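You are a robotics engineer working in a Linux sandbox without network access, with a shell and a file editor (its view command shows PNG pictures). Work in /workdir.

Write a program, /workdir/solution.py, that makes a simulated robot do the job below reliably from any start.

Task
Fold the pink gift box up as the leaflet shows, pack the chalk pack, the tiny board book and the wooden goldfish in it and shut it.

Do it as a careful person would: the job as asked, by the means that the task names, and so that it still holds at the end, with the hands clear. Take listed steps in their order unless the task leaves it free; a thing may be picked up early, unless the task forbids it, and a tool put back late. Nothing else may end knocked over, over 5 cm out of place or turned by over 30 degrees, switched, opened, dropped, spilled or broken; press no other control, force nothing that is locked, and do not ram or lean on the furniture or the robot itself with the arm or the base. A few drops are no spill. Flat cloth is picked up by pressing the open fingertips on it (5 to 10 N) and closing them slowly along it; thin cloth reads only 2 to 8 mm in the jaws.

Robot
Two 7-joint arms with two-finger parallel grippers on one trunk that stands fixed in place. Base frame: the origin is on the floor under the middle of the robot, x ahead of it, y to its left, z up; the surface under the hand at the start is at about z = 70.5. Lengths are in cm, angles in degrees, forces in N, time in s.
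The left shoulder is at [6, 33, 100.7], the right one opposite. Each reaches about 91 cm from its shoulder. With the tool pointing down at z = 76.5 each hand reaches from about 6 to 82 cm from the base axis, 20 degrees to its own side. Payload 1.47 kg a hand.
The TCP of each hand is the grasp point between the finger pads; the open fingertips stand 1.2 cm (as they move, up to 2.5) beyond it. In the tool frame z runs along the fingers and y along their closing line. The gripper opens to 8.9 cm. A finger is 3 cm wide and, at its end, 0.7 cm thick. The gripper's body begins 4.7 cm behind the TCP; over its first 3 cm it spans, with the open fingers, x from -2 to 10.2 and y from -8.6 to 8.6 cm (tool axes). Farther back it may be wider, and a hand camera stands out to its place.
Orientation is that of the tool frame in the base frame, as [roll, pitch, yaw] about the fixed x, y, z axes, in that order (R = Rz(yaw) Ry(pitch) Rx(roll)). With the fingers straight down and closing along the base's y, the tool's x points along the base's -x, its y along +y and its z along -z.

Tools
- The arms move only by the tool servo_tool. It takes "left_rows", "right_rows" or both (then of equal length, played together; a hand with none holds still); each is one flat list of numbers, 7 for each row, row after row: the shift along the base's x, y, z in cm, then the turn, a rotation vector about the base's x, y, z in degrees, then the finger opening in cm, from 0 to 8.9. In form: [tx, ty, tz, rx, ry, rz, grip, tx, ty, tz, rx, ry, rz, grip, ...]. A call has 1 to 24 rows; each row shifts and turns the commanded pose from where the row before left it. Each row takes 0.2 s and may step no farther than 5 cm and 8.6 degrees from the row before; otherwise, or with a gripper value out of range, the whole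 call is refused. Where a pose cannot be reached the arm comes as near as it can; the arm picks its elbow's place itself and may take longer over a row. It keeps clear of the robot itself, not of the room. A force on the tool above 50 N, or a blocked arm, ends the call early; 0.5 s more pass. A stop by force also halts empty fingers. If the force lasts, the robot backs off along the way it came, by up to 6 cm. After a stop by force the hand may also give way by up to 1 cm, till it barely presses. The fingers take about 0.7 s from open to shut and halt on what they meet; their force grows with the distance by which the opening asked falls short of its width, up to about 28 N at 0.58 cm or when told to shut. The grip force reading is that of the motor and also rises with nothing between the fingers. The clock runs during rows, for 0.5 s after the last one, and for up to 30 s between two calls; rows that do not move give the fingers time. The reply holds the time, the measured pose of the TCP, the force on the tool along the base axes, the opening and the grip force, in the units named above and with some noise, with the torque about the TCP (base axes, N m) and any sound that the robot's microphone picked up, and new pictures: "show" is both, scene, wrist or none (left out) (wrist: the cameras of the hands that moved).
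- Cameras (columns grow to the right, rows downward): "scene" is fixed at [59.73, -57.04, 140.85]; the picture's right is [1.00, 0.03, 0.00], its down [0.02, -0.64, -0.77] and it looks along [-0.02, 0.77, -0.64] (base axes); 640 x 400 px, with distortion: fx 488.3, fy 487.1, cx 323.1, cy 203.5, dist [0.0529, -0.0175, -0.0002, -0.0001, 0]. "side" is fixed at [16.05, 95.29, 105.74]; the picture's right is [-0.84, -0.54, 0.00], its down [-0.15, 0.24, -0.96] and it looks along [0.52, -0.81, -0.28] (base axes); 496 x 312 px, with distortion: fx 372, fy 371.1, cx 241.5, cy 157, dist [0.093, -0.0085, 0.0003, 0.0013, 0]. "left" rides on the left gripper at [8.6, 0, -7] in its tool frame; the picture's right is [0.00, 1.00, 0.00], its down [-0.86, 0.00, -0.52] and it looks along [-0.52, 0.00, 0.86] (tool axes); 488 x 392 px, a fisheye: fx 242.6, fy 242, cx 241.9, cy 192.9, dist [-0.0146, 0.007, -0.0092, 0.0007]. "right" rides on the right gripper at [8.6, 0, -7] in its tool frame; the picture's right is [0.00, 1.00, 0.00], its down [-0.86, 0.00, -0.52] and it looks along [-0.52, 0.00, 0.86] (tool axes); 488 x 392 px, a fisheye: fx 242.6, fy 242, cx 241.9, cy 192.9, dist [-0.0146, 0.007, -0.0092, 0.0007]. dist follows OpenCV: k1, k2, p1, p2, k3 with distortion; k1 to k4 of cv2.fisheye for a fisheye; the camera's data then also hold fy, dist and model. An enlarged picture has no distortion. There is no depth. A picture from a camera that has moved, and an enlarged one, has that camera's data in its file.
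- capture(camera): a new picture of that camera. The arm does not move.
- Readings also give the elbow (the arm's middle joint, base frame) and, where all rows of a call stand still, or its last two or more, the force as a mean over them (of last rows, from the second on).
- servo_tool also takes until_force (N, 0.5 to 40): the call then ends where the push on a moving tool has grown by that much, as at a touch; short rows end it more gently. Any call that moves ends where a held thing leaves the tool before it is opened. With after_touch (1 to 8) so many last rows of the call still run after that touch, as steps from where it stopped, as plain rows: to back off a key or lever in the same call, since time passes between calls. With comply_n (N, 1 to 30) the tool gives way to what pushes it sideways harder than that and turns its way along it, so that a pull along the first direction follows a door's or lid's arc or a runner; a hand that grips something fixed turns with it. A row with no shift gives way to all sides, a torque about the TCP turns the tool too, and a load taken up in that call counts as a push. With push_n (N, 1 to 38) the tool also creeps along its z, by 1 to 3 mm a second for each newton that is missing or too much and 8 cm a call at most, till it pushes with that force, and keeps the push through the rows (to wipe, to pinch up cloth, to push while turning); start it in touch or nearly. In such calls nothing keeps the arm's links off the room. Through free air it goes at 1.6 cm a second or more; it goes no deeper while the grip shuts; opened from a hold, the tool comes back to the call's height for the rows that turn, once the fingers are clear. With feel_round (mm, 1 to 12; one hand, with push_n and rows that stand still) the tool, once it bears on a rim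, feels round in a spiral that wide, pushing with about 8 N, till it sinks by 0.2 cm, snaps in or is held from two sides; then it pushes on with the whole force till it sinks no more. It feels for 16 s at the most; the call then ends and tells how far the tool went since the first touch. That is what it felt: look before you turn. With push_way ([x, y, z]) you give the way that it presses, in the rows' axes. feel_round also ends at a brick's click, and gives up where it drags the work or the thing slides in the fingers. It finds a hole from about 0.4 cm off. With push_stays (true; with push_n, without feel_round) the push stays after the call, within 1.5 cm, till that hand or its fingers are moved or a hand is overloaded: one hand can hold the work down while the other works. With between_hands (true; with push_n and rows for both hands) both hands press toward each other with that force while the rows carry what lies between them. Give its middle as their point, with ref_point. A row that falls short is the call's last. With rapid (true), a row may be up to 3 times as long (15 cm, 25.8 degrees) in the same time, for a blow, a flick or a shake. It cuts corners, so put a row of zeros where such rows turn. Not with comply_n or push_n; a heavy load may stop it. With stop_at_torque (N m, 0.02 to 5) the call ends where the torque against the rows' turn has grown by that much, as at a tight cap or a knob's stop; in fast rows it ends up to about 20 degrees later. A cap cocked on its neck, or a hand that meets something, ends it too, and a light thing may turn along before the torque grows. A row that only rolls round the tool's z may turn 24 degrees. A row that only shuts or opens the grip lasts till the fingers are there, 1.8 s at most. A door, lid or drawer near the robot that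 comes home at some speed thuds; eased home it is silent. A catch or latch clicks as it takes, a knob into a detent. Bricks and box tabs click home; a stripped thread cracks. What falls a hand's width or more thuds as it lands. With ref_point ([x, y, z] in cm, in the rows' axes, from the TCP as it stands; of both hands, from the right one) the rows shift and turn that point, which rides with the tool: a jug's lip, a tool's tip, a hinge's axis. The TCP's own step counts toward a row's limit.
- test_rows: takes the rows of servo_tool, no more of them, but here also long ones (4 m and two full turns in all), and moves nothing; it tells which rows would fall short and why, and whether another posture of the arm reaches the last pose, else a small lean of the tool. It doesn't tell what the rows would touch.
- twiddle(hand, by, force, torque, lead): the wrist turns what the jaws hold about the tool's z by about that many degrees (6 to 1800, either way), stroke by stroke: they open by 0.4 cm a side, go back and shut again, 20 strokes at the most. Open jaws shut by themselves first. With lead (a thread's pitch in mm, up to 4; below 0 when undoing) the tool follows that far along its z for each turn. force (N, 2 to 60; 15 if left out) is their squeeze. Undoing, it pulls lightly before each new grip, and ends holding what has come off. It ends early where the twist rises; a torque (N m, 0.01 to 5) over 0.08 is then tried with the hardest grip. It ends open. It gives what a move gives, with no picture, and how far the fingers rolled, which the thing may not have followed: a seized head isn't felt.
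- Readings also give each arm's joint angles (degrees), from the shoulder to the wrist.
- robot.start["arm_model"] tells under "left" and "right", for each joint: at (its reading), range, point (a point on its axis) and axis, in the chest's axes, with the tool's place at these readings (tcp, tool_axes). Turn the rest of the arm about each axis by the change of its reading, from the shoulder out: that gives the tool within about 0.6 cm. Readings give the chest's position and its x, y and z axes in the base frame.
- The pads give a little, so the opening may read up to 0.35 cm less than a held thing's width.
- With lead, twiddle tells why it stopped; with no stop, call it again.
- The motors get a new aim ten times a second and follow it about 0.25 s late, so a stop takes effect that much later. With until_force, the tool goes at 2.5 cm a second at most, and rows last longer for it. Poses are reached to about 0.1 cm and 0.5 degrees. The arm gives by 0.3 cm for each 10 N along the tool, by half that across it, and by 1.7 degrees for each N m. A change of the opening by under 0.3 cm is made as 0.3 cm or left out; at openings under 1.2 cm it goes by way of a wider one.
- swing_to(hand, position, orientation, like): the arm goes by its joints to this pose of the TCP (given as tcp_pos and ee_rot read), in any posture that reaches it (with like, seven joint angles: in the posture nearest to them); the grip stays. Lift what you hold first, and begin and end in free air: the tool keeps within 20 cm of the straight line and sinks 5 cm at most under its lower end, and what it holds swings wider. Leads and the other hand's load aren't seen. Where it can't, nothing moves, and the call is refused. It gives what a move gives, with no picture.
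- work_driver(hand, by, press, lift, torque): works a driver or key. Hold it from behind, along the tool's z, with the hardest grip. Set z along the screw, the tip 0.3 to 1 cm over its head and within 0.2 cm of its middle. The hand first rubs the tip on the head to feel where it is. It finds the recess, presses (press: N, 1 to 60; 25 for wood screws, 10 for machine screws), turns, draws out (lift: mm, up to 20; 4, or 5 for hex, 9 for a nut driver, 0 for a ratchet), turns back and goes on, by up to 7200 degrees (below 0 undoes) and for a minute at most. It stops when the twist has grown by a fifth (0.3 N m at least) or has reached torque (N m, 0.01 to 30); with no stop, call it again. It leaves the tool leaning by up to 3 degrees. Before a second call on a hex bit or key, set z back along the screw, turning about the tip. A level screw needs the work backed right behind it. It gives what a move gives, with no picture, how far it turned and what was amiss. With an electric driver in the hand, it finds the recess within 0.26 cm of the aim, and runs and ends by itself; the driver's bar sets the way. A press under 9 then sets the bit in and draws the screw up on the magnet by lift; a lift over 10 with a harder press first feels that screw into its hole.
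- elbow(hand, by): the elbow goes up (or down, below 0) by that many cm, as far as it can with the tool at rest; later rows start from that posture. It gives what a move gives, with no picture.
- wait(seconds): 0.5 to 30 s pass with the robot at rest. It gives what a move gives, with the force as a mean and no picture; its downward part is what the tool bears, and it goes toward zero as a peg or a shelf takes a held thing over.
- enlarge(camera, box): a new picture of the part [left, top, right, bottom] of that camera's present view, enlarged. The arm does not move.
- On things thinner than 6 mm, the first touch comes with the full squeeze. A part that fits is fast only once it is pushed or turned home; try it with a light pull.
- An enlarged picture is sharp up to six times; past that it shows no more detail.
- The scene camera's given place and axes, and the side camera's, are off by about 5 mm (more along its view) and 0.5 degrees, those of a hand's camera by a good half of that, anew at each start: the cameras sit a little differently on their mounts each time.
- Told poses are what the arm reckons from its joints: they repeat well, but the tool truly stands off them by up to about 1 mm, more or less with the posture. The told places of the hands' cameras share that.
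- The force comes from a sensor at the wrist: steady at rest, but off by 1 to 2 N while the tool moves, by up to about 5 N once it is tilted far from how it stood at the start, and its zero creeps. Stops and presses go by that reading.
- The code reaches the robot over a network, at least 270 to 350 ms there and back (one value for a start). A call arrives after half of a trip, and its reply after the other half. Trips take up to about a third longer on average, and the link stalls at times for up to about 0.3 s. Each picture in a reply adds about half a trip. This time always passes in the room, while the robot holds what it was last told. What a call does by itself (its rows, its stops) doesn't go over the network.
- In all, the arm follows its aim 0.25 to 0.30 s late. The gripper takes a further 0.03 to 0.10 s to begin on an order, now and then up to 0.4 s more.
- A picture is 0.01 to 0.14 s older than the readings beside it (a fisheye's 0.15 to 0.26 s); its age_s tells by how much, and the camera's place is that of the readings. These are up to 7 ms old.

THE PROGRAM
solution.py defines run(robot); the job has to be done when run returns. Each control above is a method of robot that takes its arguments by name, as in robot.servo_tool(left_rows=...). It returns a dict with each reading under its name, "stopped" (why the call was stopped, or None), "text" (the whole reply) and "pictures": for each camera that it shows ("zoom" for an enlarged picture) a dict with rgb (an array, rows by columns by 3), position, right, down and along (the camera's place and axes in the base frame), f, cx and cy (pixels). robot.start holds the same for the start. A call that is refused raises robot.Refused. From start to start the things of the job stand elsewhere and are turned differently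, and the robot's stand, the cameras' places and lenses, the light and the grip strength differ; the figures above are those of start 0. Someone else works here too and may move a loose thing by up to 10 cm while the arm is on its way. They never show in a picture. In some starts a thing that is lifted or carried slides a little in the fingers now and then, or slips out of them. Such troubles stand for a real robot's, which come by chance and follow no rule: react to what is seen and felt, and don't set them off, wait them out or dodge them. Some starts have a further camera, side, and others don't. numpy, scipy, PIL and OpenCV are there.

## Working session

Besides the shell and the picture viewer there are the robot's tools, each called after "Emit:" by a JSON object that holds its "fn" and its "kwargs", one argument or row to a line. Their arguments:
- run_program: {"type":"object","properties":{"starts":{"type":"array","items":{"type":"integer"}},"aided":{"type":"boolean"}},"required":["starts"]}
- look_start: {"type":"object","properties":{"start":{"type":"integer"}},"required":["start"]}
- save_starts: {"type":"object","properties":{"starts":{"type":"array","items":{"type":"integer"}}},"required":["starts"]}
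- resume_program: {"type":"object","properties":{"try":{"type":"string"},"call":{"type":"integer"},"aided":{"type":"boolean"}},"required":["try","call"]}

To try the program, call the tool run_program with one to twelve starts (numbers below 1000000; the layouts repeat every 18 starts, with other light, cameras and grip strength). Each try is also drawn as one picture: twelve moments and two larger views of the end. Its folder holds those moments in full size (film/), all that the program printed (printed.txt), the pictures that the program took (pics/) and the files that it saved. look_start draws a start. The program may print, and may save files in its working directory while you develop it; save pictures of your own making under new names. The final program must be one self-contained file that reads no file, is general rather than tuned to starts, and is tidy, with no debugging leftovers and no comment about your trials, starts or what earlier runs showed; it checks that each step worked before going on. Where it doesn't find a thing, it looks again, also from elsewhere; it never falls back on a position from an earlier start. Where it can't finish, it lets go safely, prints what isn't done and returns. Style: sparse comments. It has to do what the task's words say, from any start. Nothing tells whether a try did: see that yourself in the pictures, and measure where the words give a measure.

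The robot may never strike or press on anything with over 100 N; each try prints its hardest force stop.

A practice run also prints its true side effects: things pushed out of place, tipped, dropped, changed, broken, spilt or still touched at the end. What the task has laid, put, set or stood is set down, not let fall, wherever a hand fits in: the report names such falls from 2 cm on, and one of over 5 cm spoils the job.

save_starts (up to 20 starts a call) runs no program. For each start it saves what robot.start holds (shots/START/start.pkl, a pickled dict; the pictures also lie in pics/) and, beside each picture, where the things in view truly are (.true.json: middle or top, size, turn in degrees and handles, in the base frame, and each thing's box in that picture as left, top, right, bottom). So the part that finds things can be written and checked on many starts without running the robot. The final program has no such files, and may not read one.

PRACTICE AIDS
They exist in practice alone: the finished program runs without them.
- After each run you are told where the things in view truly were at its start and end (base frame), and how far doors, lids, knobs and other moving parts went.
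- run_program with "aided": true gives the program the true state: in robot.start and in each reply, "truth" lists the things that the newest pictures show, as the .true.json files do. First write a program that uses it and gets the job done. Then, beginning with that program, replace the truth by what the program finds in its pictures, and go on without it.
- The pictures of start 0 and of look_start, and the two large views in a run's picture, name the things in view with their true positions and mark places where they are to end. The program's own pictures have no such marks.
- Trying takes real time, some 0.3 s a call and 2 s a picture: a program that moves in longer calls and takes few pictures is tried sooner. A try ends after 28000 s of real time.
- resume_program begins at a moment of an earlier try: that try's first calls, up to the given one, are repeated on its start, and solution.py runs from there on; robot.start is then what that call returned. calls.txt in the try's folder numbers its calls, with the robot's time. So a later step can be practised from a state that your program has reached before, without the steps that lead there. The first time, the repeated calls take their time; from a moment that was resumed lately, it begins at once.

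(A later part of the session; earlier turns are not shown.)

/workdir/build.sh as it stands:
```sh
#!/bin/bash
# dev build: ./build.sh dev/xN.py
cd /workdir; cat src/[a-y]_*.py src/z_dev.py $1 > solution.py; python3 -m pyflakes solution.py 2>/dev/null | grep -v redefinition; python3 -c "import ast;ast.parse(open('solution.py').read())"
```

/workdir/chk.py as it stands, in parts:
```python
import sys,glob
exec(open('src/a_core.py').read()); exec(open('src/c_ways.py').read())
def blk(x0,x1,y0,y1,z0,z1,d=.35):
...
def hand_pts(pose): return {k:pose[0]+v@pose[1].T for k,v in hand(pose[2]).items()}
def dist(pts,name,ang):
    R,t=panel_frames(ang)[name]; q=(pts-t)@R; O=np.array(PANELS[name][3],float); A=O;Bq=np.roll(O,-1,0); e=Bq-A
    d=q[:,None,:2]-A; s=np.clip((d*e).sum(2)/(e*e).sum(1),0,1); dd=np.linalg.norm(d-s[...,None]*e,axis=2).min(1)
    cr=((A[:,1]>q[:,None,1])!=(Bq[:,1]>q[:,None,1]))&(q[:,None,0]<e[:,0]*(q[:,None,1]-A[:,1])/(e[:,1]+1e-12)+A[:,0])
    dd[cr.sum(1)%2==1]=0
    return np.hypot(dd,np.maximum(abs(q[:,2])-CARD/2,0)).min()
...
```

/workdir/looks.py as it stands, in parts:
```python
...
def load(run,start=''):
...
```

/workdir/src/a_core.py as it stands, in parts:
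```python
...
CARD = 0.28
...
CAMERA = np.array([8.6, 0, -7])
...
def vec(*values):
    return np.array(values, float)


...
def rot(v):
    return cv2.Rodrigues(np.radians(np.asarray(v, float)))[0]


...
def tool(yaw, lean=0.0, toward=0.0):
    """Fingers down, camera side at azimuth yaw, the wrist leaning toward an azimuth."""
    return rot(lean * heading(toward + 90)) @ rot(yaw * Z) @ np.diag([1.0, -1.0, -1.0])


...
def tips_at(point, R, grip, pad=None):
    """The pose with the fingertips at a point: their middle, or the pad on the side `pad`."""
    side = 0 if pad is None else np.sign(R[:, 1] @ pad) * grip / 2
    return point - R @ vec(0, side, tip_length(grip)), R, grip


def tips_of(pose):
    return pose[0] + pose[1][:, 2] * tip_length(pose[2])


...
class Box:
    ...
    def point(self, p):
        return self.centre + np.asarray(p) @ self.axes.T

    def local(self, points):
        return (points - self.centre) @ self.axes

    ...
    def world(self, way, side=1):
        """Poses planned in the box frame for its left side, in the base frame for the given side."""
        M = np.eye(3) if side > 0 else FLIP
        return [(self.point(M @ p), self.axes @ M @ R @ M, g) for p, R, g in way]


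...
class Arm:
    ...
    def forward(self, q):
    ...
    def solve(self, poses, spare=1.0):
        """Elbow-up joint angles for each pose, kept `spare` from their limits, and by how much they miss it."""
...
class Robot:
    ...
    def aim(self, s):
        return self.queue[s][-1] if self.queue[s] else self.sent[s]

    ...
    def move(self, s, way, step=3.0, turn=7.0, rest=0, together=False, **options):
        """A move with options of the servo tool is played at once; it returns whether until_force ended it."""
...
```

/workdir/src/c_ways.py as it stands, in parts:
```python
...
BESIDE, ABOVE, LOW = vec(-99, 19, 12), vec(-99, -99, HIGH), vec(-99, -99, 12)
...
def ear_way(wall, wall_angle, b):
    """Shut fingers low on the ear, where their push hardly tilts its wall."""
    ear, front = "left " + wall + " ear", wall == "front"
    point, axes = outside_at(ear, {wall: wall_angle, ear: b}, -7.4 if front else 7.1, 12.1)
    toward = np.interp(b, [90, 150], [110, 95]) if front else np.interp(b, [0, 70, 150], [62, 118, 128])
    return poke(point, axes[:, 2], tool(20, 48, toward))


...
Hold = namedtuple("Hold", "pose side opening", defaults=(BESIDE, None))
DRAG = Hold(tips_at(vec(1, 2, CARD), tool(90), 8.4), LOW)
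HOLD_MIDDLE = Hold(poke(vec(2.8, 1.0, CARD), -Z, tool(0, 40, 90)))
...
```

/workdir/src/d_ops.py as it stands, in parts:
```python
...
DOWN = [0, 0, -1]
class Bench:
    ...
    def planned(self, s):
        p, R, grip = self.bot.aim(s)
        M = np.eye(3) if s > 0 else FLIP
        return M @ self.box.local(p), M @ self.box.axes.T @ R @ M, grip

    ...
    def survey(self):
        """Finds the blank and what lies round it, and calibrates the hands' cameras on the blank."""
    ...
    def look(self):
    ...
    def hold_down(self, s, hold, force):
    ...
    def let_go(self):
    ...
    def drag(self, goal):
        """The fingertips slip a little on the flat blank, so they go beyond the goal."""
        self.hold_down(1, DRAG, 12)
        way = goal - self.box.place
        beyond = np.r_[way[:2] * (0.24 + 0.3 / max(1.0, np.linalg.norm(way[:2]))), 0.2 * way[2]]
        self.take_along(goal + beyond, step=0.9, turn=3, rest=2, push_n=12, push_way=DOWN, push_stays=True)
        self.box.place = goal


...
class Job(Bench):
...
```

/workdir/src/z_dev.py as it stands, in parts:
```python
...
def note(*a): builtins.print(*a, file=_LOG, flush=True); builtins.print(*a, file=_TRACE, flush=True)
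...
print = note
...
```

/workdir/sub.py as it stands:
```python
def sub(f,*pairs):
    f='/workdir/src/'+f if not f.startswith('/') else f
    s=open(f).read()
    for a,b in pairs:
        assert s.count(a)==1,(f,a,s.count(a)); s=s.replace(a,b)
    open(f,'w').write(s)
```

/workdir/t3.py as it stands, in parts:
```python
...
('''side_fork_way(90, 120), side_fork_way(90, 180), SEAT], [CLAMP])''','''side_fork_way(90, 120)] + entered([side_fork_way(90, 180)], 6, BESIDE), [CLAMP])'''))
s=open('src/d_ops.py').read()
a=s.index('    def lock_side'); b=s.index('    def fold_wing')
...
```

Emit:
{"fn": "run_program", "kwargs": {
  "starts": [7],
  "aided": true
}}

```text
start 7: the program ran to its end; ended at 101 s after 44 calls; force stops 0; side effects: gift box is still touched; gift box back is still touched; picture: runs/068_start7/film.png
truly, at the start (base frame, cm): pink gift box middle [59.5, 21.7, 70.6], turned -128.0 degrees; chalk pack middle [61.4, -17.4, 71.9], turned -93.0 degrees; pink gift box inside top [59.8, 21.4, 70.8], turned -128.0 degrees; tiny board book middle [57.1, -28.3, 71.9], turned -76.0 degrees; wooden goldfish middle [52.5, -17.3, 71.9], turned -80.0 degrees; wooden play tray middle [56.9, -23.8, 71.2], turned -88.0 degrees; blue cylinder block middle [80.8, -24.3, 72.4], turned -73.0 degrees; blue stacking ring middle [78.5, -12.0, 71.4], turned -90.0 degrees; pink gift box right front ear middle [46.3, 18.3, 70.6], turned to -0.0 degrees (shut 90.0, open 0.0); pink gift box right wall top middle [50.2, 9.9, 70.6], turned to 0.0 degrees (shut 90.0, open 0.0); pink gift box right outer wall middle [52.2, 12.5, 70.6], turned to -0.0 degrees (shut 90.0, open 0.0); red cube block middle [83.0, -19.0, 72.1], turned -90.0 degrees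; pink gift box right inner wall middle [48.2, 7.5, 70.6], turned to 0.0 degrees (shut 90.0, open 0.0); yellow triangle block middle [83.5, -29.3, 72.4], turned -56.0 degrees; green hexagon block middle [80.8, -34.9, 72.4], turned -39.0 degrees; pink gift box right lid wing middle [66.3, 3.7, 70.6], turned to 0.0 degrees (shut 90.0, open 0.0)
truly, at the end (base frame, cm): pink gift box middle [58.4, 21.6, 70.6], turned -113.0 degrees; chalk pack middle [61.4, -17.4, 71.9], turned -93.0 degrees; pink gift box inside top [58.8, 21.5, 70.8], turned -113.0 degrees; tiny board book middle [57.1, -28.3, 71.9], turned -76.0 degrees; wooden goldfish middle [52.5, -17.3, 71.9], turned -80.0 degrees; pink gift box back wall middle [66.1, 18.4, 70.6], turned to -0.0 degrees (shut 90.0, open 0.0); pink gift box left outer wall middle [63.0, 32.4, 70.7], turned to 0.0 degrees (shut 90.0, open 0.0); pink gift box front wall middle [50.8, 24.9, 70.7], turned to 0.0 degrees (shut 90.0, open 0.0); pink gift box left back ear middle [70.2, 28.4, 70.7], turned to 0.0 degrees (shut 90.0, open 0.0); pink gift box left wall top middle [64.3, 35.4, 70.7], turned to -0.0 degrees (shut 90.0, open 0.0); pink gift box right outer wall middle [53.8, 10.8, 70.7], turned to 0.0 degrees (shut 90.0, open 0.0); pink gift box left front ear middle [55.2, 34.8, 70.7], turned to 0.0 degrees (shut 90.0, open 0.0); pink gift box right back ear middle [61.7, 8.4, 70.7], turned to 0.0 degrees (shut 90.0, open 0.0); pink gift box lid middle [73.6, 15.2, 70.7], turned to 0.0 degrees (shut 90.0, open 0.0); pink gift box right front ear middle [46.7, 14.8, 70.7], turned to 0.0 degrees (shut 90.0, open 0.0); pink gift box left inner wall middle [65.6, 38.3, 70.7], turned to 0.0 degrees (shut 90.0, open 0.0)
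truly, parts that move: pink gift box right front ear turns from 90 (shut) to 0 (open) degrees: -0 at the start, -0 to -0 on the way, 0 at the end; pink gift box right wall top turns from 90 (shut) to 0 (open) degrees: 0 at the start, 0 to 0 on the way, 0 at the end; pink gift box right outer wall turns from 90 (shut) to 0 (open) degrees: -0 at the start, -0 to 0.1 on the way, 0 at the end; pink gift box right inner wall turns from 90 (shut) to 0 (open) degrees: 0 at the start, 0 to 0 on the way, 0 at the end; pink gift box right lid wing turns from 90 (shut) to 0 (open) degrees: 0 at the start, 0 to 0 on the way, 0 at the end; pink gift box front wall turns from 90 (shut) to 0 (open) degrees: 0 at the start, 0 to 0.1 on the way, 0 at the end; pink gift box left front ear turns from 90 (shut) to 0 (open) degrees: -0 at the start, -0 to -0 on the way, 0 at the end; pink gift box left outer wall turns from 90 (shut) to 0 (open) degrees: -0 at the start, -0 to -0 on the way, 0 at the end
```

```bash
cd /workdir; ./lg | cut -c1-200; grep -E "^ +[0-9]+ t" runs/068_start7/trace.txt | grep push_n | cut -c1-200
```

```text
== runs/068_start7
calibrate 0.000 [ 59.52  21.85 -38.44] err [0.02 0.15 0.06] [0.12 0.22 0.66 0.59 0.4  0.06] [-0.15 -0.2   0.49 -0.23  0.57 -0.06] 2.3s []
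survey edge 41.0 tray [ 57.  -23.   93.    0.6] things cm2 628.625
 look 1 n 12 [ 59.6  21.8 -38.3] d [ 0.1 -0.   0.1]  err [0.13 0.13 0.21]  0.1s
 look 2 n 15 [ 59.6  21.8 -38.2] d [-0.  -0.   0.1]  err [0.11 0.1  0.27]  0.1s
TURNED 20 0.0 1 12 [-0.  -0.   0.1]
 look 3 n 18 [ 59.5  21.7 -25.7] d [-0.1 -0.1 12.5]  err [0.16 0.07 0.17]  0.2s
TURNED 20 2.0 1 12 [-0.1 -0.1 12.5]
 look 4 n 22 [ 59.3  21.5 -33.3] d [-0.1 -0.1 -7.7]  err [0.04 0.25 0.09]  0.2s
TURNED -20 1.0 2 12 [-0.1 -0.1 -7.7]
 look 5 n 30 [ 59.4  21.6 -33.4] d [ 0.1  0.  -0. ]  err [0.01 0.17 0.06]  0.1s
 look 6 n 33 [ 58.8  21.7 -23.1] d [-0.6  0.2 10.2]  err [0.09 0.23 0.05]  0.2s
TURNED 20 0.0 1 12 [-0.6  0.2 10.2]
 look 7 n 41 [ 58.5  21.8 -22.7] d [-0.3  0.1  0.4]  err [ 0.23  0.19 -0.06]  0.1s
 look 8 n 44 [ 58.5  21.8 -23. ] d [-0.   0.1 -0.3]  err [0.13 0.25 0.07]  0.1s
TURNED -20 0.0 1 5 [-0.   0.1 -0.3]
END n 44 t 100.7
     9 t30 hold_down:1073 L10 [1.08 2.04 0.2 ] F[-3 -2 10] w8.64 q[16,40,-6,105,7,36,57] {'push_n': 12}  
     10 t31 hold_down:1076 L4 [1.03 2.04 0.21] F[-2 -2 11] w8.68 q[16,40,-6,105,7,35,57] {'push_n': 12}  
     13 t37 - L14 [0.77 2.11 0.08] F[ 3 -2 11] w8.71 q[20,40,-10,106,12,34,73] {'push_n': 12}  
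     16 t42 - L14 [-0.    1.96 -0.49] F[ 3 -2 10] w8.77 q[24,40,-14,108,17,33,90] {'push_n': 12}  
     19 t51 - L24 [ 1.11  2.05 -2.55] F[ 2 -2  8] w8.90 q[20,43,-10,106,13,32,73] {'push_n': 12}  
     20 t52 - L2 [ 1.05  2.06 -2.82] F[ 1 -2 10] w8.90 q[20,44,-10,105,13,32,73] {'push_n': 12}  
     27 t68 hold_down:1073 L10 [ 0.1  11.86  0.2 ] F[-4 -1 10] w8.51 q[-1,45,3,95,-3,40,-30] {'push_n': 12}  
     28 t70 hold_down:1076 L4 [ 0.1  11.85  0.2 ] F[-3 -1 11] w8.60 q[-1,45,3,96,-3,40,-30] {'push_n': 12}  
     31 t76 - L14 [-3.42 11.19  0.03] F[ 4  1 11] w8.71 q[1,40,-1,105,1,34,-14] {'push_n': 12}  
     39 t92 hold_down:1073 L10 [1.06 1.97 0.24] F[-1  0  4] w8.48 q[19,38,-10,108,10,35,70] {'push_n': 5}  
     42 t99 - L14 [2.   1.47 0.24] F[-1  0  5] w8.48 q[16,39,-6,106,6,35,54] {'push_n': 5}  
```

```bash
cd /workdir && cat > dev/x22.py <<'E'
def do(self):
    self.survey(); bot=self.bot
    def turn(hold, by, d=(0,0), force=12, turn=3, spin=False):
        self.hold_down(1, hold, force)
        start=self.box.place.copy(); pl=self.planned(1); a=self.box.point(tips_of(pl))
        if spin:
            p,R,g=bot.aim(1); way=[(p,rot(by*f*Z)@R,g) for f in np.linspace(0,1,5)[1:]]
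        else: way=[Box(*(start+vec(*d, by)*f)).world([pl],1)[0] for f in np.linspace(0,1,5)[1:]]
        bot.move(1, way, step=0.9, turn=turn, rest=2, push_n=force, push_way=DOWN, push_stays=True)
        self.box.place=start+vec(*d,by)*.7
        self.look(); note("TURNED", by, d, force, (self.box.place-start).round(1), "hand", (tips_of(way[-1])-a).round(1), "spot", (self.box.point(tips_of(pl))-a).round(1))
    H=Hold(tips_at(vec(8.3, 8.3, CARD), tool(90), 6.0), LOW)
    turn(H, 20, spin=True)
    turn(H, -20)
    turn(H, 0, (-5,0))
    turn(H, 30, (5,0))
    self.let_go()
    H=Hold(tips_at(vec(8.3, 8.3, CARD), tool(90), 7.6), LOW)
    turn(H, -20, spin=True)
    turn(H, 20, spin=True, force=7)
    turn(H, 20, (-5,0))
    turn(H, 0, (0,4))
Job.do=do
E
./build.sh dev/x22.py
```

```text
(no output)
```

Emit:
{"fn": "run_program", "kwargs": {
  "starts": [7],
  "aided": true
}}

```text
start 7: the program ran to its end; ended at 95 s after 46 calls; force stops 0; side effects: gift box is still touched; gift box back is still touched; gift box left back ear is still touched; gift box left side is still touched; picture: runs/069_start7/film.png
truly, at the start (base frame, cm): pink gift box middle [59.5, 21.7, 70.6], turned -128.0 degrees; chalk pack middle [61.4, -17.4, 71.9], turned -93.0 degrees; pink gift box inside top [59.8, 21.4, 70.8], turned -128.0 degrees; tiny board book middle [57.1, -28.3, 71.9], turned -76.0 degrees; wooden goldfish middle [52.5, -17.3, 71.9], turned -80.0 degrees; wooden play tray middle [56.9, -23.8, 71.2], turned -88.0 degrees; blue cylinder block middle [80.8, -24.3, 72.4], turned -73.0 degrees; blue stacking ring middle [78.5, -12.0, 71.4], turned -90.0 degrees; pink gift box right front ear middle [46.3, 18.3, 70.6], turned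 to -0.0 degrees (shut 90.0, open 0.0); pink gift box right wall top middle [50.2, 9.9, 70.6], turned to 0.0 degrees (shut 90.0, open 0.0); pink gift box right outer wall middle [52.2, 12.5, 70.6], turned to -0.0 degrees (shut 90.0, open 0.0); red cube block middle [83.0, -19.0, 72.1], turned -90.0 degrees; pink gift box right inner wall middle [48.2, 7.5, 70.6], turned to 0.0 degrees (shut 90.0, open 0.0); yellow triangle block middle [83.5, -29.3, 72.4], turned -56.0 degrees; green hexagon block middle [80.8, -34.9, 72.4], turned -39.0 degrees; pink gift box right lid wing middle [66.3, 3.7, 70.6], turned to 0.0 degrees (shut 90.0, open 0.0)
truly, at the end (base frame, cm): pink gift box middle [56.9, 21.9, 70.7], turned -85.0 degrees; chalk pack middle [61.4, -17.4, 71.9], turned -93.0 degrees; pink gift box inside top [57.3, 21.9, 70.8], turned -85.0 degrees; tiny board book middle [57.1, -28.3, 71.9], turned -76.0 degrees; wooden goldfish middle [52.5, -17.3, 71.9], turned -80.0 degrees; pink gift box left back ear middle [64.1, 33.4, 70.6], turned to 0.0 degrees (shut 90.0, open 0.0); pink gift box left outer wall middle [55.9, 33.6, 70.6], turned to 0.0 degrees (shut 90.0, open 0.0); pink gift box back wall middle [65.2, 22.6, 70.6], turned to -0.0 degrees (shut 90.0, open 0.0); pink gift box left wall top middle [55.6, 36.8, 70.6], turned to 0.0 degrees (shut 90.0, open 0.0); pink gift box left lid wing middle [72.5, 33.1, 70.7], turned to 0.0 degrees (shut 90.0, open 0.0); pink gift box left inner wall middle [55.4, 40.0, 70.7], turned to 0.0 degrees (shut 90.0, open 0.0); pink gift box lid middle [73.3, 23.3, 70.6], turned to 0.0 degrees (shut 90.0, open 0.0); pink gift box left front ear middle [47.9, 32.0, 70.7], turned to 0.0 degrees (shut 90.0, open 0.0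); pink gift box front wall middle [48.7, 21.2, 70.7], turned to 0.0 degrees (shut 90.0, open 0.0); pink gift box tuck flap middle [81.0, 24.0, 70.7], turned to 0.0 degrees (shut 90.0, open 0.0); pink gift box right back ear middle [66.0, 11.8, 70.7], turned to 0.0 degrees (shut 90.0, open 0.0)
truly, parts that move: pink gift box right front ear turns from 90 (shut) to 0 (open) degrees: -0 at the start, -0 to -0 on the way, -0 at the end; pink gift box right wall top turns from 90 (shut) to 0 (open) degrees: 0 at the start, 0 to 0 on the way, 0 at the end; pink gift box right outer wall turns from 90 (shut) to 0 (open) degrees: -0 at the start, -0 to -0 on the way, -0 at the end; pink gift box right inner wall turns from 90 (shut) to 0 (open) degrees: 0 at the start, 0 to 0 on the way, 0 at the end; pink gift box right lid wing turns from 90 (shut) to 0 (open) degrees: 0 at the start, 0 to 0 on the way, 0 at the end; pink gift box front wall turns from 90 (shut) to 0 (open) degrees: 0 at the start, 0 to 0 on the way, 0 at the end; pink gift box left front ear turns from 90 (shut) to 0 (open) degrees: -0 at the start, -0 to -0 on the way, 0 at the end; pink gift box left outer wall turns from 90 (shut) to 0 (open) degrees: -0 at the start, -0 to -0 on the way, 0 at the end
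```

```bash
cd /workdir; ./lg | grep -v "^ look" | cut -c1-200; grep -E "^ +[0-9]+ t" runs/069_start7/trace.txt | grep push_n | cut -c1-200
```

```text
== runs/069_start7
calibrate 0.000 [ 59.52  21.91 -38.37] err [0.02 0.21 0.14] [0.06 0.2  0.65 0.62 0.46 0.03] [-0.24 -0.22  0.48 -0.28  0.66 -0.01] 3.1s []
survey edge 41.0 tray [ 57.  -23.   93.    0.6] things cm2 625.8125
   swing 16 look:1049 right [ 53  -5 -56   0  13   1  -9]
TURNED 20 (0, 0) 12 [ 0.8 -2.7 13.8] hand [0. 0. 0.] spot [ 0.1 -0.1  0. ]
TURNED -20 (0, 0) 12 [-0.1 -0.5 -9.6] hand [ 0.8 -3.9  0. ] spot [ 0.5 -2.3  0. ]
TURNED 0 (-5, 0) 12 [-3.3 -0.9  1. ] hand [-5.  0.  0.] spot [-3.3 -0.7  0. ]
TURNED 30 (5, 0) 12 [ 3.6 -0.3 23.2] hand [2.9 4.7 0. ] spot [2.2 3.5 0. ]
TURNED -20 (0, 0) 12 [ -1.2   2.6 -14. ] hand [0. 0. 0.] spot [0.2 0.1 0. ]
TURNED 20 (0, 0) 7 [ 0.8 -1.6  9.1] hand [0. 0. 0.] spot [ 0.1 -0.   0. ]
TURNED 20 (-5, 0) 12 [-3.1 -0.  18.5] hand [-7.5  3.   0. ] spot [-5.4  2.8  0. ]
TURNED 0 (0, 4) 12 [-0.4  3.5  0.6] hand [0. 4. 0.] spot [-0.5  3.6  0. ]
END n 46 t 94.6
     9 t30 hold_down:1073 L10 [8.49 8.35 0.23] F[-3 -2 10] w6.12 q[14,56,-8,74,9,51,56] {'push_n': 12}  
     10 t32 hold_down:1076 L4 [8.47 8.34 0.24] F[-2 -2 12] w6.12 q[14,56,-8,74,9,51,56] {'push_n': 12}  
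     13 t37 - L10 [8.37 8.55 0.22] F[-2  1 12] w6.16 q[17,56,-12,74,13,50,73] {'push_n': 12}  
     18 t46 - L10 [10.49  5.47  0.22] F[-3  3 12] w6.16 q[17,59,-8,68,8,54,59] {'push_n': 12}  
     21 t52 - L10 [5.72 4.73 0.16] F[ 4  4 12] w6.16 q[19,49,-8,87,9,43,59] {'push_n': 12}  
     24 t57 - L14 [ 7.81 11.95 -0.05] F[ 0 -4 12] w6.32 q[18,54,-14,79,15,48,81] {'push_n': 12}  
     31 t71 hold_down:1073 L10 [8.47 8.32 0.23] F[-4  0 10] w7.79 q[18,55,-14,77,15,50,80] {'push_n': 12}  
     32 t72 hold_down:1076 L4 [8.45 8.31 0.24] F[-3  0 12] w7.76 q[18,54,-14,78,15,50,80] {'push_n': 12}  
     35 t78 - L10 [8.57 8.07 0.2 ] F[ 0  0 12] w7.79 q[15,54,-10,78,11,48,62] {'push_n': 12}  
     38 t82 - L10 [8.35 7.95 0.22] F[1 0 7] w7.69 q[18,54,-14,78,15,49,80] {'push_n': 7}  
     41 t88 - L14 [0.77 8.85 0.2 ] F[ 5 -1 12] w7.85 q[23,42,-18,103,20,37,93] {'push_n': 12}  
     44 t93 - L10 [ 6.59 11.77  0.04] F[ 0 -4 12] w7.92 q[19,42,-18,103,20,38,89] {'push_n': 12}  
```

```bash
cd /workdir && python3 - <<'E'
from sub import sub
sub('c_ways.py',("DRAG = Hold(tips_at(vec(1, 2, CARD), tool(90), 8.4), LOW)","DRAG = Hold(tips_at(vec(8.3, 8.3, CARD), tool(90), 7.0), LOW)"))
sub('d_ops.py',('''        """The fingertips slip a little on the flat blank, so they go beyond the goal."""
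        self.hold_down(1, DRAG, 12)
        way = goal - self.box.place
        beyond = np.r_[way[:2] * (0.24 + 0.3 / max(1.0, np.linalg.norm(way[:2]))), 0.2 * way[2]]
''','''        """Where four panels meet, the fingertips can turn the flat blank, too; they slip a little and go beyond the goal."""
        self.let_go()
        self.hold_down(1, DRAG, 12)
        way = goal - self.box.place
        beyond = np.r_[way[:2] * (0.25 + 0.4 / max(1.0, np.linalg.norm(way[:2]))), 0.3 * way[2]]
'''))
E
cat chk.py; cat > t70.py <<'E'
import glob,pickle,os
os.chdir('/tmp'); 
exec(''.join(open(f).read() for f in sorted(glob.glob('/workdir/src/[a-y]*.py')))); exec(open('/workdir/chk.py').read().split('\n',2)[2])
np.set_printoptions(precision=1,suppress=True,linewidth=200)
room,model=pickle.load(open('/workdir/runs/067_start16/room.pkl','rb')); A=Arm(model,'left'); B=Box(44,23.9,-12.7)
for q in ([-41,68,43,74,-9,87,4],[-90,55,63,144,-2,18,-25],[-88,55,62,130,-2,38,-22],[-96,52,60,138,-5,40,-26],[-82,51,58,134,-2,44,-15],[-152,30,137,136,4,65,77]):
    p,R,J,_=A.forward(np.array([q],float)); print(B.local(p[0]),'elbow',B.local(J[0,3]),'wrist',B.local(J[0,5]),'j7',B.local(J[0,6]),'cam',B.local(p[0]+R[0]@CAMERA), A.solve([(p[0],R[0])])[0].round())
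for back,lid in ((75,24),(86,24),(75,15)):
  ang={'back':back,'lid':lid,'front':90}
  for b in range(60,170,15):
    H=hand_pts(ear_way('back',back,b)); print(back,lid,b,{k:round(min(dist(v,n,ang) for n in('left wing','lid')),1) for k,v in H.items()})
E
python3 t70.py
```

```text
import sys,glob
exec(open('src/a_core.py').read()); exec(open('src/c_ways.py').read())
def blk(x0,x1,y0,y1,z0,z1,d=.35):
    g=np.array(np.meshgrid(span(x0,x1,d),span(y0,y1,d),span(z0,z1,d))).reshape(3,-1).T
    m=(g==[x0,y0,z0]).any(1)|(g==[x1,y1,z1]).any(1); return g[m]
def quad(a,b,c,d,n=10):
    s,t=np.meshgrid(np.linspace(0,1,n),np.linspace(0,1,n)); s=s.reshape(-1,1);t=t.reshape(-1,1)
    return (1-s)*(1-t)*np.array(a)+s*(1-t)*np.array(b)+s*t*np.array(c)+(1-s)*t*np.array(d)
def hand(g):
    t=tip_length(g); h=g/2; P={}
    pl=blk(-1.6,1.6,h,h+.65,t-4.1,t,.3); pl=pl[~((abs(pl[:,0])>1.45)&(pl[:,2]>t-.15))]
    f=np.r_[pl,blk(-.8,.8,h+.65,h+1.33,t-4.1,t-.9)]
    P['f+']=f; P['f-']=f*[1,-1,1]
    yk=h+5.1-1.0*(g/8.9)**1.5; zk=-4.4-2.6*(g/8.9)**1.7
    L=np.r_[tuple(np.r_[quad((x,h+.1,t-4.1),(x,h+1.5,t-4.2),(x*.6,yk,zk),(x,.8,-4.7)),quad((x*.6,yk,zk),(x*.6,yk,zk-1),(x*.6,4.8,-9.5),(x*.6,4.8,-4.7),7)] for x in(-1.4,1.4))]
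    P['link']=np.r_[L,L*[1,-1,1]]
    B=blk(-1,1,-1,1,0,1,.08); P['body']=np.c_[B[:,0]*(2.2+1.5*np.minimum(1,B[:,2]*1.3)),B[:,1]*(5-B[:,2]),-4.7-10.3*B[:,2]]
    P['blackbox']=blk(-5.7,-3.3,-1.7,1.7,-12,-8,.5)
    P['cam']=np.r_[tuple(quad((9,y,-6.3),(10.4,y,-8.7),(8.4,y,-10),(7,y,-7.7),6) for y in np.linspace(-2,2,7))+(quad((3.3,-.7,-12.3),(3.3,.7,-12.3),(7.7,.7,-9),(7.7,-.7,-9),8),)]
    a,z=np.meshgrid(np.arange(0,360,12),np.arange(-29,-15,1.)); P['wrist']=np.c_[4.5*cosd(a.ravel()),4.5*sind(a.ravel()),z.ravel()]
    return P
def hand_pts(pose): return {k:pose[0]+v@pose[1].T for k,v in hand(pose[2]).items()}
def dist(pts,name,ang):
    R,t=panel_frames(ang)[name]; q=(pts-t)@R; O=np.array(PANELS[name][3],float); A=O;Bq=np.roll(O,-1,0); e=Bq-A
    d=q[:,None,:2]-A; s=np.clip((d*e).sum(2)/(e*e).sum(1),0,1); dd=np.linalg.norm(d-s[...,None]*e,axis=2).min(1)
    cr=((A[:,1]>q[:,None,1])!=(Bq[:,1]>q[:,None,1]))&(q[:,None,0]<e[:,0]*(q[:,None,1]-A[:,1])/(e[:,1]+1e-12)+A[:,0])
    dd[cr.sum(1)%2==1]=0
    return np.hypot(dd,np.maximum(abs(q[:,2])-CARD/2,0)).min()
def mirror(p): return (FLIP@p[0],FLIP@p[1]@FLIP,p[2])
from scipy.spatial import cKDTree
def check(tag,steps,other=None,work=(),lim=1.0,edge=-6.5,owork=('floor',)):
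    out={}
    def put(k,d,i):
        if k not in out or d<out[k][0]: out[k]=(d,i)
    O=hand_pts(other) if other is not None else {}
    T=cKDTree(np.concatenate(list(O.values()))) if O else None
    for i,pose,ang in steps:
        H=hand_pts(pose)
        for k,p in H.items():
            for n in PANELS:
                if not(k[0]=='f' and n in work): put(k+'/'+n,dist(p,n,ang),i)
            on=p[:,0]>edge
            if on.any(): put(k+'/table',p[on,2].min(),i)
            if T: put('HANDS',T.query(p)[0].min()-2,i)
        for k,p in O.items():
            for n in PANELS:
                if not(k[0]=='f' and n in owork): put('other '+k+'/'+n,dist(p,n,ang),i)
    print(tag,'| hands %.1f@%s'%(out['HANDS'][0]+2,out['HANDS'][1]) if O else '','|','; '.join('%s %.1f@%s'%(k,d,i) for k,(d,i) in sorted(out.items(),key=lambda kv:kv[1][0]) if d<lim and k!='HANDS'))
[ 9.8 12.7  2.7] elbow [-19.3  21.5  37.6] wrist [11.9 28.5 23.1] j7 [15.  22.6 12.7] cam [19.3 18.3  2.6] [[-14.  58.   0.  73.  25.  91. -16.]]
[1.4 9.5 4.3] elbow [-40.1  26.3  45.1] wrist [-14.5  19.7  22. ] j7 [-4.8 18.7 14.3] cam [ 6.1 17.4 10.4] [[-21.  22.   2. 137.  74.  50. -76.]]
[ 2.3 14.2  5.8] elbow [-39.2  26.4  45. ] wrist [-11.3  26.8  23.8] j7 [-2.3 24.5 15.6] cam [ 8.1 22.2 10.8] [[-27.  27.   1. 126.  57.  60. -63.]]
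[-5.1 13.5  3.4] elbow [-42.7  25.4  46.2] wrist [-16.9  26.6  22.4] j7 [-8.8 24.1 13.4] cam [ 1.3 21.3  8.1] [[-31.  25.   1. 134.  52.  59. -68.]]
[-2.7  8.   3.5] elbow [-36.6  25.3  46.5] wrist [-10.9  23.3  22.7] j7 [-3.9 19.2 13.4] cam [ 4.9 15.5  6.5] [[-21.  27.   1. 130.  49.  61. -52.]]
[-5.  13.5 29.1] elbow [-49.    7.   57.5] wrist [-16.5  18.8  51.6] j7 [-7.8 18.7 42.8] cam [-7.9 23.7 32.2] [[-22. -21.  -0. 135.  25.  70.  59.]]
75 24 60 {'f+': np.float64(4.0), 'f-': np.float64(5.1), 'link': np.float64(2.3), 'body': np.float64(1.9), 'blackbox': np.float64(8.7), 'cam': np.float64(7.5), 'wrist': np.float64(11.4)}
75 24 75 {'f+': np.float64(4.1), 'f-': np.float64(4.8), 'link': np.float64(3.7), 'body': np.float64(2.7), 'blackbox': np.float64(9.9), 'cam': np.float64(6.2), 'wrist': np.float64(11.5)}
75 24 90 {'f+': np.float64(4.0), 'f-': np.float64(4.5), 'link': np.float64(4.3), 'body': np.float64(3.3), 'blackbox': np.float64(10.2), 'cam': np.float64(4.9), 'wrist': np.float64(11.1)}
75 24 105 {'f+': np.float64(3.8), 'f-': np.float64(4.2), 'link': np.float64(4.4), 'body': np.float64(3.5), 'blackbox': np.float64(10.4), 'cam': np.float64(3.6), 'wrist': np.float64(10.5)}
75 24 120 {'f+': np.float64(3.5), 'f-': np.float64(3.9), 'link': np.float64(4.2), 'body': np.float64(3.5), 'blackbox': np.float64(10.4), 'cam': np.float64(2.4), 'wrist': np.float64(9.7)}
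75 24 135 {'f+': np.float64(3.3), 'f-': np.float64(3.6), 'link': np.float64(4.1), 'body': np.float64(3.4), 'blackbox': np.float64(10.3), 'cam': np.float64(1.6), 'wrist': np.float64(9.3)}
75 24 150 {'f+': np.float64(3.0), 'f-': np.float64(3.3), 'link': np.float64(3.7), 'body': np.float64(3.1), 'blackbox': np.float64(10.1), 'cam': np.float64(0.8), 'wrist': np.float64(8.8)}
75 24 165 {'f+': np.float64(2.6), 'f-': np.float64(2.9), 'link': np.float64(3.2), 'body': np.float64(2.6), 'blackbox': np.float64(9.5), 'cam': np.float64(0.3), 'wrist': np.float64(8.0)}
86 24 60 {'f+': np.float64(4.0), 'f-': np.float64(5.2), 'link': np.float64(1.1), 'body': np.float64(1.4), 'blackbox': np.float64(7.2), 'cam': np.float64(8.0), 'wrist': np.float64(10.6)}
86 24 75 {'f+': np.float64(3.9), 'f-': np.float64(4.9), 'link': np.float64(2.2), 'body': np.float64(1.1), 'blackbox': np.float64(8.2), 'cam': np.float64(6.4), 'wrist': np.float64(10.3)}
86 24 90 {'f+': np.float64(4.0), 'f-': np.float64(4.5), 'link': np.float64(2.8), 'body': np.float64(1.6), 'blackbox': np.float64(8.5), 'cam': np.float64(5.0), 'wrist': np.float64(9.7)}
86 24 105 {'f+': np.float64(3.7), 'f-': np.float64(4.2), 'link': np.float64(3.0), 'body': np.float64(1.9), 'blackbox': np.float64(8.7), 'cam': np.float64(3.6), 'wrist': np.float64(8.9)}
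86 24 120 {'f+': np.float64(3.4), 'f-': np.float64(3.8), 'link': np.float64(3.0), 'body': np.float64(1.9), 'blackbox': np.float64(8.7), 'cam': np.float64(2.5), 'wrist': np.float64(8.2)}
86 24 135 {'f+': np.float64(3.2), 'f-': np.float64(3.6), 'link': np.float64(2.9), 'body': np.float64(1.8), 'blackbox': np.float64(8.7), 'cam': np.float64(1.7), 'wrist': np.float64(7.7)}
86 24 150 {'f+': np.float64(2.9), 'f-': np.float64(3.2), 'link': np.float64(2.7), 'body': np.float64(1.6), 'blackbox': np.float64(8.5), 'cam': np.float64(1.1), 'wrist': np.float64(7.2)}
86 24 165 {'f+': np.float64(2.4), 'f-': np.float64(2.8), 'link': np.float64(2.2), 'body': np.float64(1.1), 'blackbox': np.float64(8.0), 'cam': np.float64(1.2), 'wrist': np.float64(6.5)}
75 15 60 {'f+': np.float64(4.1), 'f-': np.float64(5.2), 'link': np.float64(3.1), 'body': np.float64(2.5), 'blackbox': np.float64(9.5), 'cam': np.float64(7.4), 'wrist': np.float64(11.9)}
75 15 75 {'f+': np.float64(4.2), 'f-': np.float64(4.9), 'link': np.float64(4.4), 'body': np.float64(3.6), 'blackbox': np.float64(10.7), 'cam': np.float64(6.1), 'wrist': np.float64(12.2)}
75 15 90 {'f+': np.float64(4.1), 'f-': np.float64(4.6), 'link': np.float64(4.7), 'body': np.float64(4.2), 'blackbox': np.float64(11.1), 'cam': np.float64(4.9), 'wrist': np.float64(11.9)}
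75 15 105 {'f+': np.float64(3.8), 'f-': np.float64(4.3), 'link': np.float64(4.6), 'body': np.float64(4.5), 'blackbox': np.float64(11.3), 'cam': np.float64(3.5), 'wrist': np.float64(11.3)}
75 15 120 {'f+': np.float64(3.5), 'f-': np.float64(3.9), 'link': np.float64(4.5), 'body': np.float64(4.4), 'blackbox': np.float64(11.2), 'cam': np.float64(2.4), 'wrist': np.float64(10.7)}
75 15 135 {'f+': np.float64(3.3), 'f-': np.float64(3.6), 'link': np.float64(4.3), 'body': np.float64(4.3), 'blackbox': np.float64(11.1), 'cam': np.float64(1.6), 'wrist': np.float64(10.2)}
75 15 150 {'f+': np.float64(3.0), 'f-': np.float64(3.3), 'link': np.float64(3.9), 'body': np.float64(4.0), 'blackbox': np.float64(10.9), 'cam': np.float64(0.8), 'wrist': np.float64(9.7)}
75 15 165 {'f+': np.float64(2.6), 'f-': np.float64(2.9), 'link': np.float64(3.3), 'body': np.float64(3.4), 'blackbox': np.float64(10.3), 'cam': np.float64(0.3), 'wrist': np.float64(8.9)}
```

```bash
cd /workdir && ls runs/067_start16/film runs/067_start16/pics | grep -v json | tr '\n' ' '; python3 - <<'E'
import pickle
for i in (12,13,14,15,16):
    d=pickle.load(open('/workdir/runs/067_start16/look%03d.pkl'%i,'rb')); print(i,d['n'],{k[14:]:round(t['now']) for k,t in d['truth'].items() if 'now' in t and abs(t['now'])>2})
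E
```

```text
runs/067_start16/film: 00_0s.png 01_98s.png 02_316s.png 03_439s.png 04_518s.png 05_576s.png 06_613s.png 07_651s.png 08_691s.png 09_725s.png 10_748s.png 11_755s.png  runs/067_start16/pics: 000_left.png 000_right.png 000_scene.png 000_side.png 003_left.png 003_right.png 004_left.png 004_right.png 008_left.png 008_right.png 010_scene.png 018_right.png 019_scene.png 023_right.png 024_scene.png 036_right.png 037_scene.png 043_right.png 045_scene.png 053_left.png 054_scene.png 066_left.png 067_scene.png 074_left.png 076_scene.png 081_left.png 083_scene.png 090_left.png 091_scene.png 100_left.png 101_scene.png 107_right.png 108_scene.png 110_left.png 110_right.png 111_scene.png 119_right.png 127_left.png 127_right.png 128_scene.png 132_left.png 133_scene.png 142_left.png 143_scene.png 147_scene.png 149_scene.png 151_scene.png 153_left.png 154_scene.png 156_scene.png 158_scene.png 159_left.png 159_right.png 160_scene.png 161_scene.png 163_scene.png 165_scene.png 167_scene.png 169_scene.png 171_scene.png 173_scene.png 175_scene.png 179_left.png 180_scene.png 182_scene.png 184_scene.png 186_scene.png 188_scene.png 190_scene.png 192_left.png 193_scene.png 195_scene.png 197_scene.png 199_scene.png 201_scene.png 203_scene.png 205_left.png 206_scene.png 208_scene.png 210_scene.png 212_scene.png 214_scene.png 216_scene.png 218_scene.png 220_left.png 221_scene.png 223_scene.png 225_scene.png 227_scene.png 229_scene.png 232_left.png 233_scene.png 235_scene.png 237_scene.png 239_scene.png 241_scene.png 244_left.png 244_right.png 245_scene.png 247_scene.png 249_scene.png 252_left.png 252_right.png 253_scene.png 255_scene.png 257_scene.png 260_left.png 260_right.png 261_scene.png 263_scene.png 265_scene.png 268_left.png 268_right.png 269_scene.png 12 86 {'front wall': 90, 'back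 wall': 81, 'lid': 23}
13 101 {'lid': 23, 'right front ear': 85, 'right back ear': 82, 'front wall': 82}
14 106 {'right front ear': 85, 'front wall': 90, 'right back ear': 82, 'back wall': 74, 'lid': 23}
15 115 {'right front ear': 85, 'front wall': 90, 'right back ear': 82, 'back wall': 75, 'lid': 22, 'left front ear': 86, 'left back ear': 86}
16 126 {'right front ear': 85, 'front wall': 90, 'right back ear': 82, 'back wall': 84, 'left front ear': 86, 'left back ear': 86}
```

```bash
cd /workdir && python3 - <<'E'
from PIL import Image
d='runs/067_start16/pics/'
ims=[Image.open(d+'133_scene.png').crop((120,0,360,200)).resize((600,500),Image.LANCZOS),Image.open(d+'143_scene.png').crop((120,0,360,200)).resize((600,500),Image.LANCZOS),Image.open(d+'132_left.png').resize((622,500)),Image.open(d+'142_left.png').resize((622,500))]
o=Image.new('RGB',(1244,1000))
for i,m in enumerate(ims): o.paste(m,(622*(i%2),500*(i//2)))
o.save('v.png')
E
```

```text
(no output)
```

View /workdir/v.png

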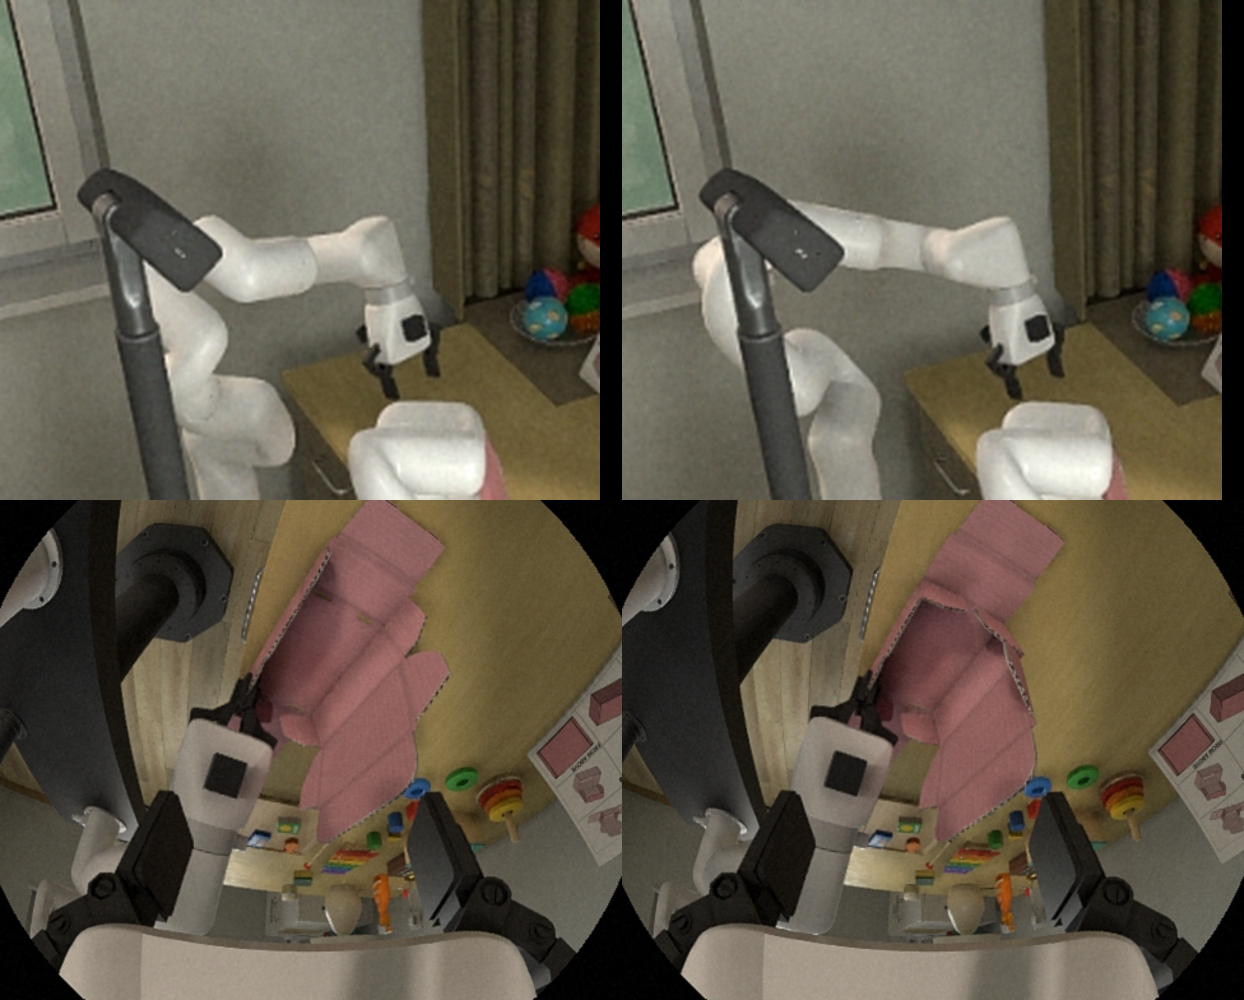

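```bash
cd /workdir && cat > t70.py <<'E'
import glob,pickle,os
os.chdir('/tmp'); 
exec(''.join(open(f).read() for f in sorted(glob.glob('/workdir/src/[a-y]*.py')))); exec(open('/workdir/chk.py').read().split('\n',2)[2])
np.set_printoptions(precision=1,suppress=True,linewidth=200)
for back,lid in ((74,23),(81,23),(86,24),(75,15),(75,0)):
  ang={'back':back,'lid':lid,'front':90}
  print(back,lid)
  for b in range(-20,90,12):
    H=hand_pts(ear_way('back',back,b)); print('  ',b,' '.join('%s %.1f'%(k,min(dist(v,n,ang) for n in('left wing','lid'))) for k,v in H.items()))
E
python3 t70.py | head -34; awk '$1>=107 && $1<=112' runs/067_start16/trace.txt | cut -c1-160; grep -h "fold_ears\|ears" runs/067_start0/log.txt; grep -A6 "left ears" runs/067_start0/log.txt runs/067_start10/log.txt | cut -c1-200
```

```text
74 23
   -20 f+ 4.1 f- 4.5 link 4.2 body 4.4 blackbox 4.1 cam 13.3 wrist 11.3
   -8 f+ 4.1 f- 4.7 link 4.0 body 4.0 blackbox 4.4 cam 13.1 wrist 11.5
   4 f+ 4.1 f- 4.8 link 3.5 body 3.3 blackbox 4.7 cam 12.7 wrist 11.4
   16 f+ 4.0 f- 5.1 link 2.7 body 1.8 blackbox 5.6 cam 11.9 wrist 11.2
   28 f+ 4.1 f- 5.4 link 1.7 body 1.6 blackbox 6.3 cam 10.7 wrist 11.2
   40 f+ 4.2 f- 5.5 link 1.7 body 1.9 blackbox 7.2 cam 9.4 wrist 11.3
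   52 f+ 4.1 f- 5.3 link 1.9 body 2.1 blackbox 8.2 cam 8.2 wrist 11.4
   64 f+ 4.1 f- 5.0 link 3.0 body 2.2 blackbox 9.4 cam 7.1 wrist 11.6
   76 f+ 4.1 f- 4.8 link 4.0 body 3.0 blackbox 10.1 cam 6.1 wrist 11.7
   88 f+ 4.0 f- 4.6 link 4.4 body 3.5 blackbox 10.5 cam 5.1 wrist 11.4
81 23
   -20 f+ 4.2 f- 4.6 link 4.6 body 5.2 blackbox 4.9 cam 14.1 wrist 12.3
   -8 f+ 4.2 f- 4.6 link 4.4 body 4.8 blackbox 4.9 cam 13.9 wrist 12.4
   4 f+ 4.2 f- 4.7 link 4.0 body 4.1 blackbox 4.9 cam 13.4 wrist 12.2
   16 f+ 4.0 f- 4.9 link 3.2 body 2.7 blackbox 5.3 cam 12.6 wrist 11.7
   28 f+ 4.0 f- 5.2 link 2.2 body 1.6 blackbox 5.9 cam 11.3 wrist 11.3
   40 f+ 4.1 f- 5.4 link 1.4 body 1.6 blackbox 6.5 cam 10.0 wrist 11.1
   52 f+ 4.1 f- 5.4 link 1.5 body 1.7 blackbox 7.3 cam 8.6 wrist 11.0
   64 f+ 4.0 f- 5.1 link 2.0 body 1.6 blackbox 8.4 cam 7.3 wrist 10.9
   76 f+ 4.0 f- 4.8 link 3.1 body 1.9 blackbox 9.1 cam 6.2 wrist 10.8
   88 f+ 4.1 f- 4.6 link 3.6 body 2.4 blackbox 9.4 cam 5.1 wrist 10.4
86 24
   -20 f+ 4.2 f- 4.6 link 4.9 body 5.7 blackbox 5.6 cam 14.8 wrist 13.2
   -8 f+ 4.2 f- 4.6 link 4.7 body 5.4 blackbox 5.5 cam 14.6 wrist 13.2
   4 f+ 4.1 f- 4.7 link 4.3 body 4.7 blackbox 5.3 cam 14.0 wrist 12.8
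   16 f+ 4.0 f- 4.8 link 3.6 body 3.4 blackbox 5.3 cam 13.0 wrist 12.1
   28 f+ 3.9 f- 5.0 link 2.6 body 1.9 blackbox 5.7 cam 11.8 wrist 11.5
   40 f+ 4.0 f- 5.3 link 1.5 body 1.4 blackbox 6.1 cam 10.4 wrist 11.1
   52 f+ 4.1 f- 5.4 link 1.3 body 1.4 blackbox 6.7 cam 9.0 wrist 10.7
   64 f+ 3.9 f- 5.1 link 1.3 body 1.3 blackbox 7.5 cam 7.5 wrist 10.5
   76 f+ 3.9 f- 4.8 link 2.2 body 1.1 blackbox 8.2 cam 6.3 wrist 10.2
   88 f+ 4.0 f- 4.6 link 2.7 body 1.6 blackbox 8.5 cam 5.2 wrist 9.8
75 15
     107 t352 fold_ears/steady/press:1102 R7 [-5.48 -3.88  3.26] F[-1 -2  8] w0.28 q[56,36,7,112,61,5,103] {'push_n': 9}  
     108 t357 look/views:980 L24 [ 8.81 11.33  1.04] F[-1  2  5] w0.00 q[-41,68,43,74,-9,87,4] R0 [-5.48 -3.82  3.24] F[-1 -3 10] w0.28   
     109 t363 look/views:980 L24 [2.5  7.75 2.74] F[1 4 1] w0.00 q[-90,55,63,144,-2,18,-25] R0 [-5.46 -3.81  3.18] F[-1 -1  8] w0.32   
     110 t369 look/views:980 L24 [ 2.83 12.72  3.85] F[0 0 1] w0.00 q[-88,55,62,130,-2,38,-22] R0 [-5.43 -3.82  3.16] F[-1 -4 11] w0.28   
     111 t374 look/views:980 L24 [-4.46 12.17  2.01] F[-1  0  1] w0.00 q[-96,52,60,138,-5,40,-26] R0 [-5.39 -3.78  3.12] F[0 0 9] w0.32   
     112 t380 look/views:980 L24 [-2.1   6.39  2.1 ] F[0 1 1] w0.00 q[-82,51,58,134,-2,44,-15] R0 [-5.45 -3.78  3.08] F[-1 -2 10] w0.32   
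# fold the right ears 0 n 83 t 261.8
# fold the left ears 0 n 100 t 322.6
runs/067_start0/log.txt:# fold the left ears 0 n 100 t 322.6
runs/067_start0/log.txt-  plan FOR_EARS 1 [48.75 36.   18.  ] lack [0.] [0.] 0.7s
runs/067_start0/log.txt- look 16 n 103 [48.7 35.9 18.1] d [-0.1 -0.1  0.1]  err [-0.02  0.08  0.23]  0.2s
runs/067_start0/log.txt- look 17 n 109 [48.7 35.8 17.7] d [ 0.  -0.1 -0.3]  err [ 0.02  0.05 -0.36]  0.3s
runs/067_start0/log.txt- look 18 n 118 [48.8 35.9 17.7] d [ 0.1  0.1 -0. ] back=71(71) lbe=86(84) lfe=91(87) err [-0.07 -0.   -0.31]  1.0s
runs/067_start0/log.txt-# square the lid 0 n 118 t 389.5
runs/067_start0/log.txt- look 19 n 127 [48.8 35.9 17.7] d [-0.  0.  0.] back=84(83) lid=-0(2) err [-0.01 -0.   -0.35]  0.6s
--
runs/067_start10/log.txt:# fold the left ears 0 n 102 t 318.7
runs/067_start10/log.txt-  plan FOR_EARS 1 [53.75 18.    6.  ] lack [0.] [0.] 0.6s
runs/067_start10/log.txt- look 16 n 105 [53.7 18.1  5.5] d [-0.1  0.1 -0.5]  err [ 0.19  0.16 -0.38]  0.2s
runs/067_start10/log.txt- look 17 n 111 [53.7 17.8  5. ] d [ 0.1 -0.2 -0.5]  err [ 0.04  0.12 -0.23]  0.4s
runs/067_start10/log.txt- look 18 n 120 [53.9 18.   5.2] d [0.2 0.2 0.2] back=71(71) lbe=86(85) lfe=89(85) err [ 0.01  0.22 -0.19]  1.3s
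runs/067_start10/log.txt-   swing 121 look:1049 left [ 58  11 -50   2 -25 -12  19]
runs/067_start10/log.txt-# square the lid 0 n 122 t 386.0
```

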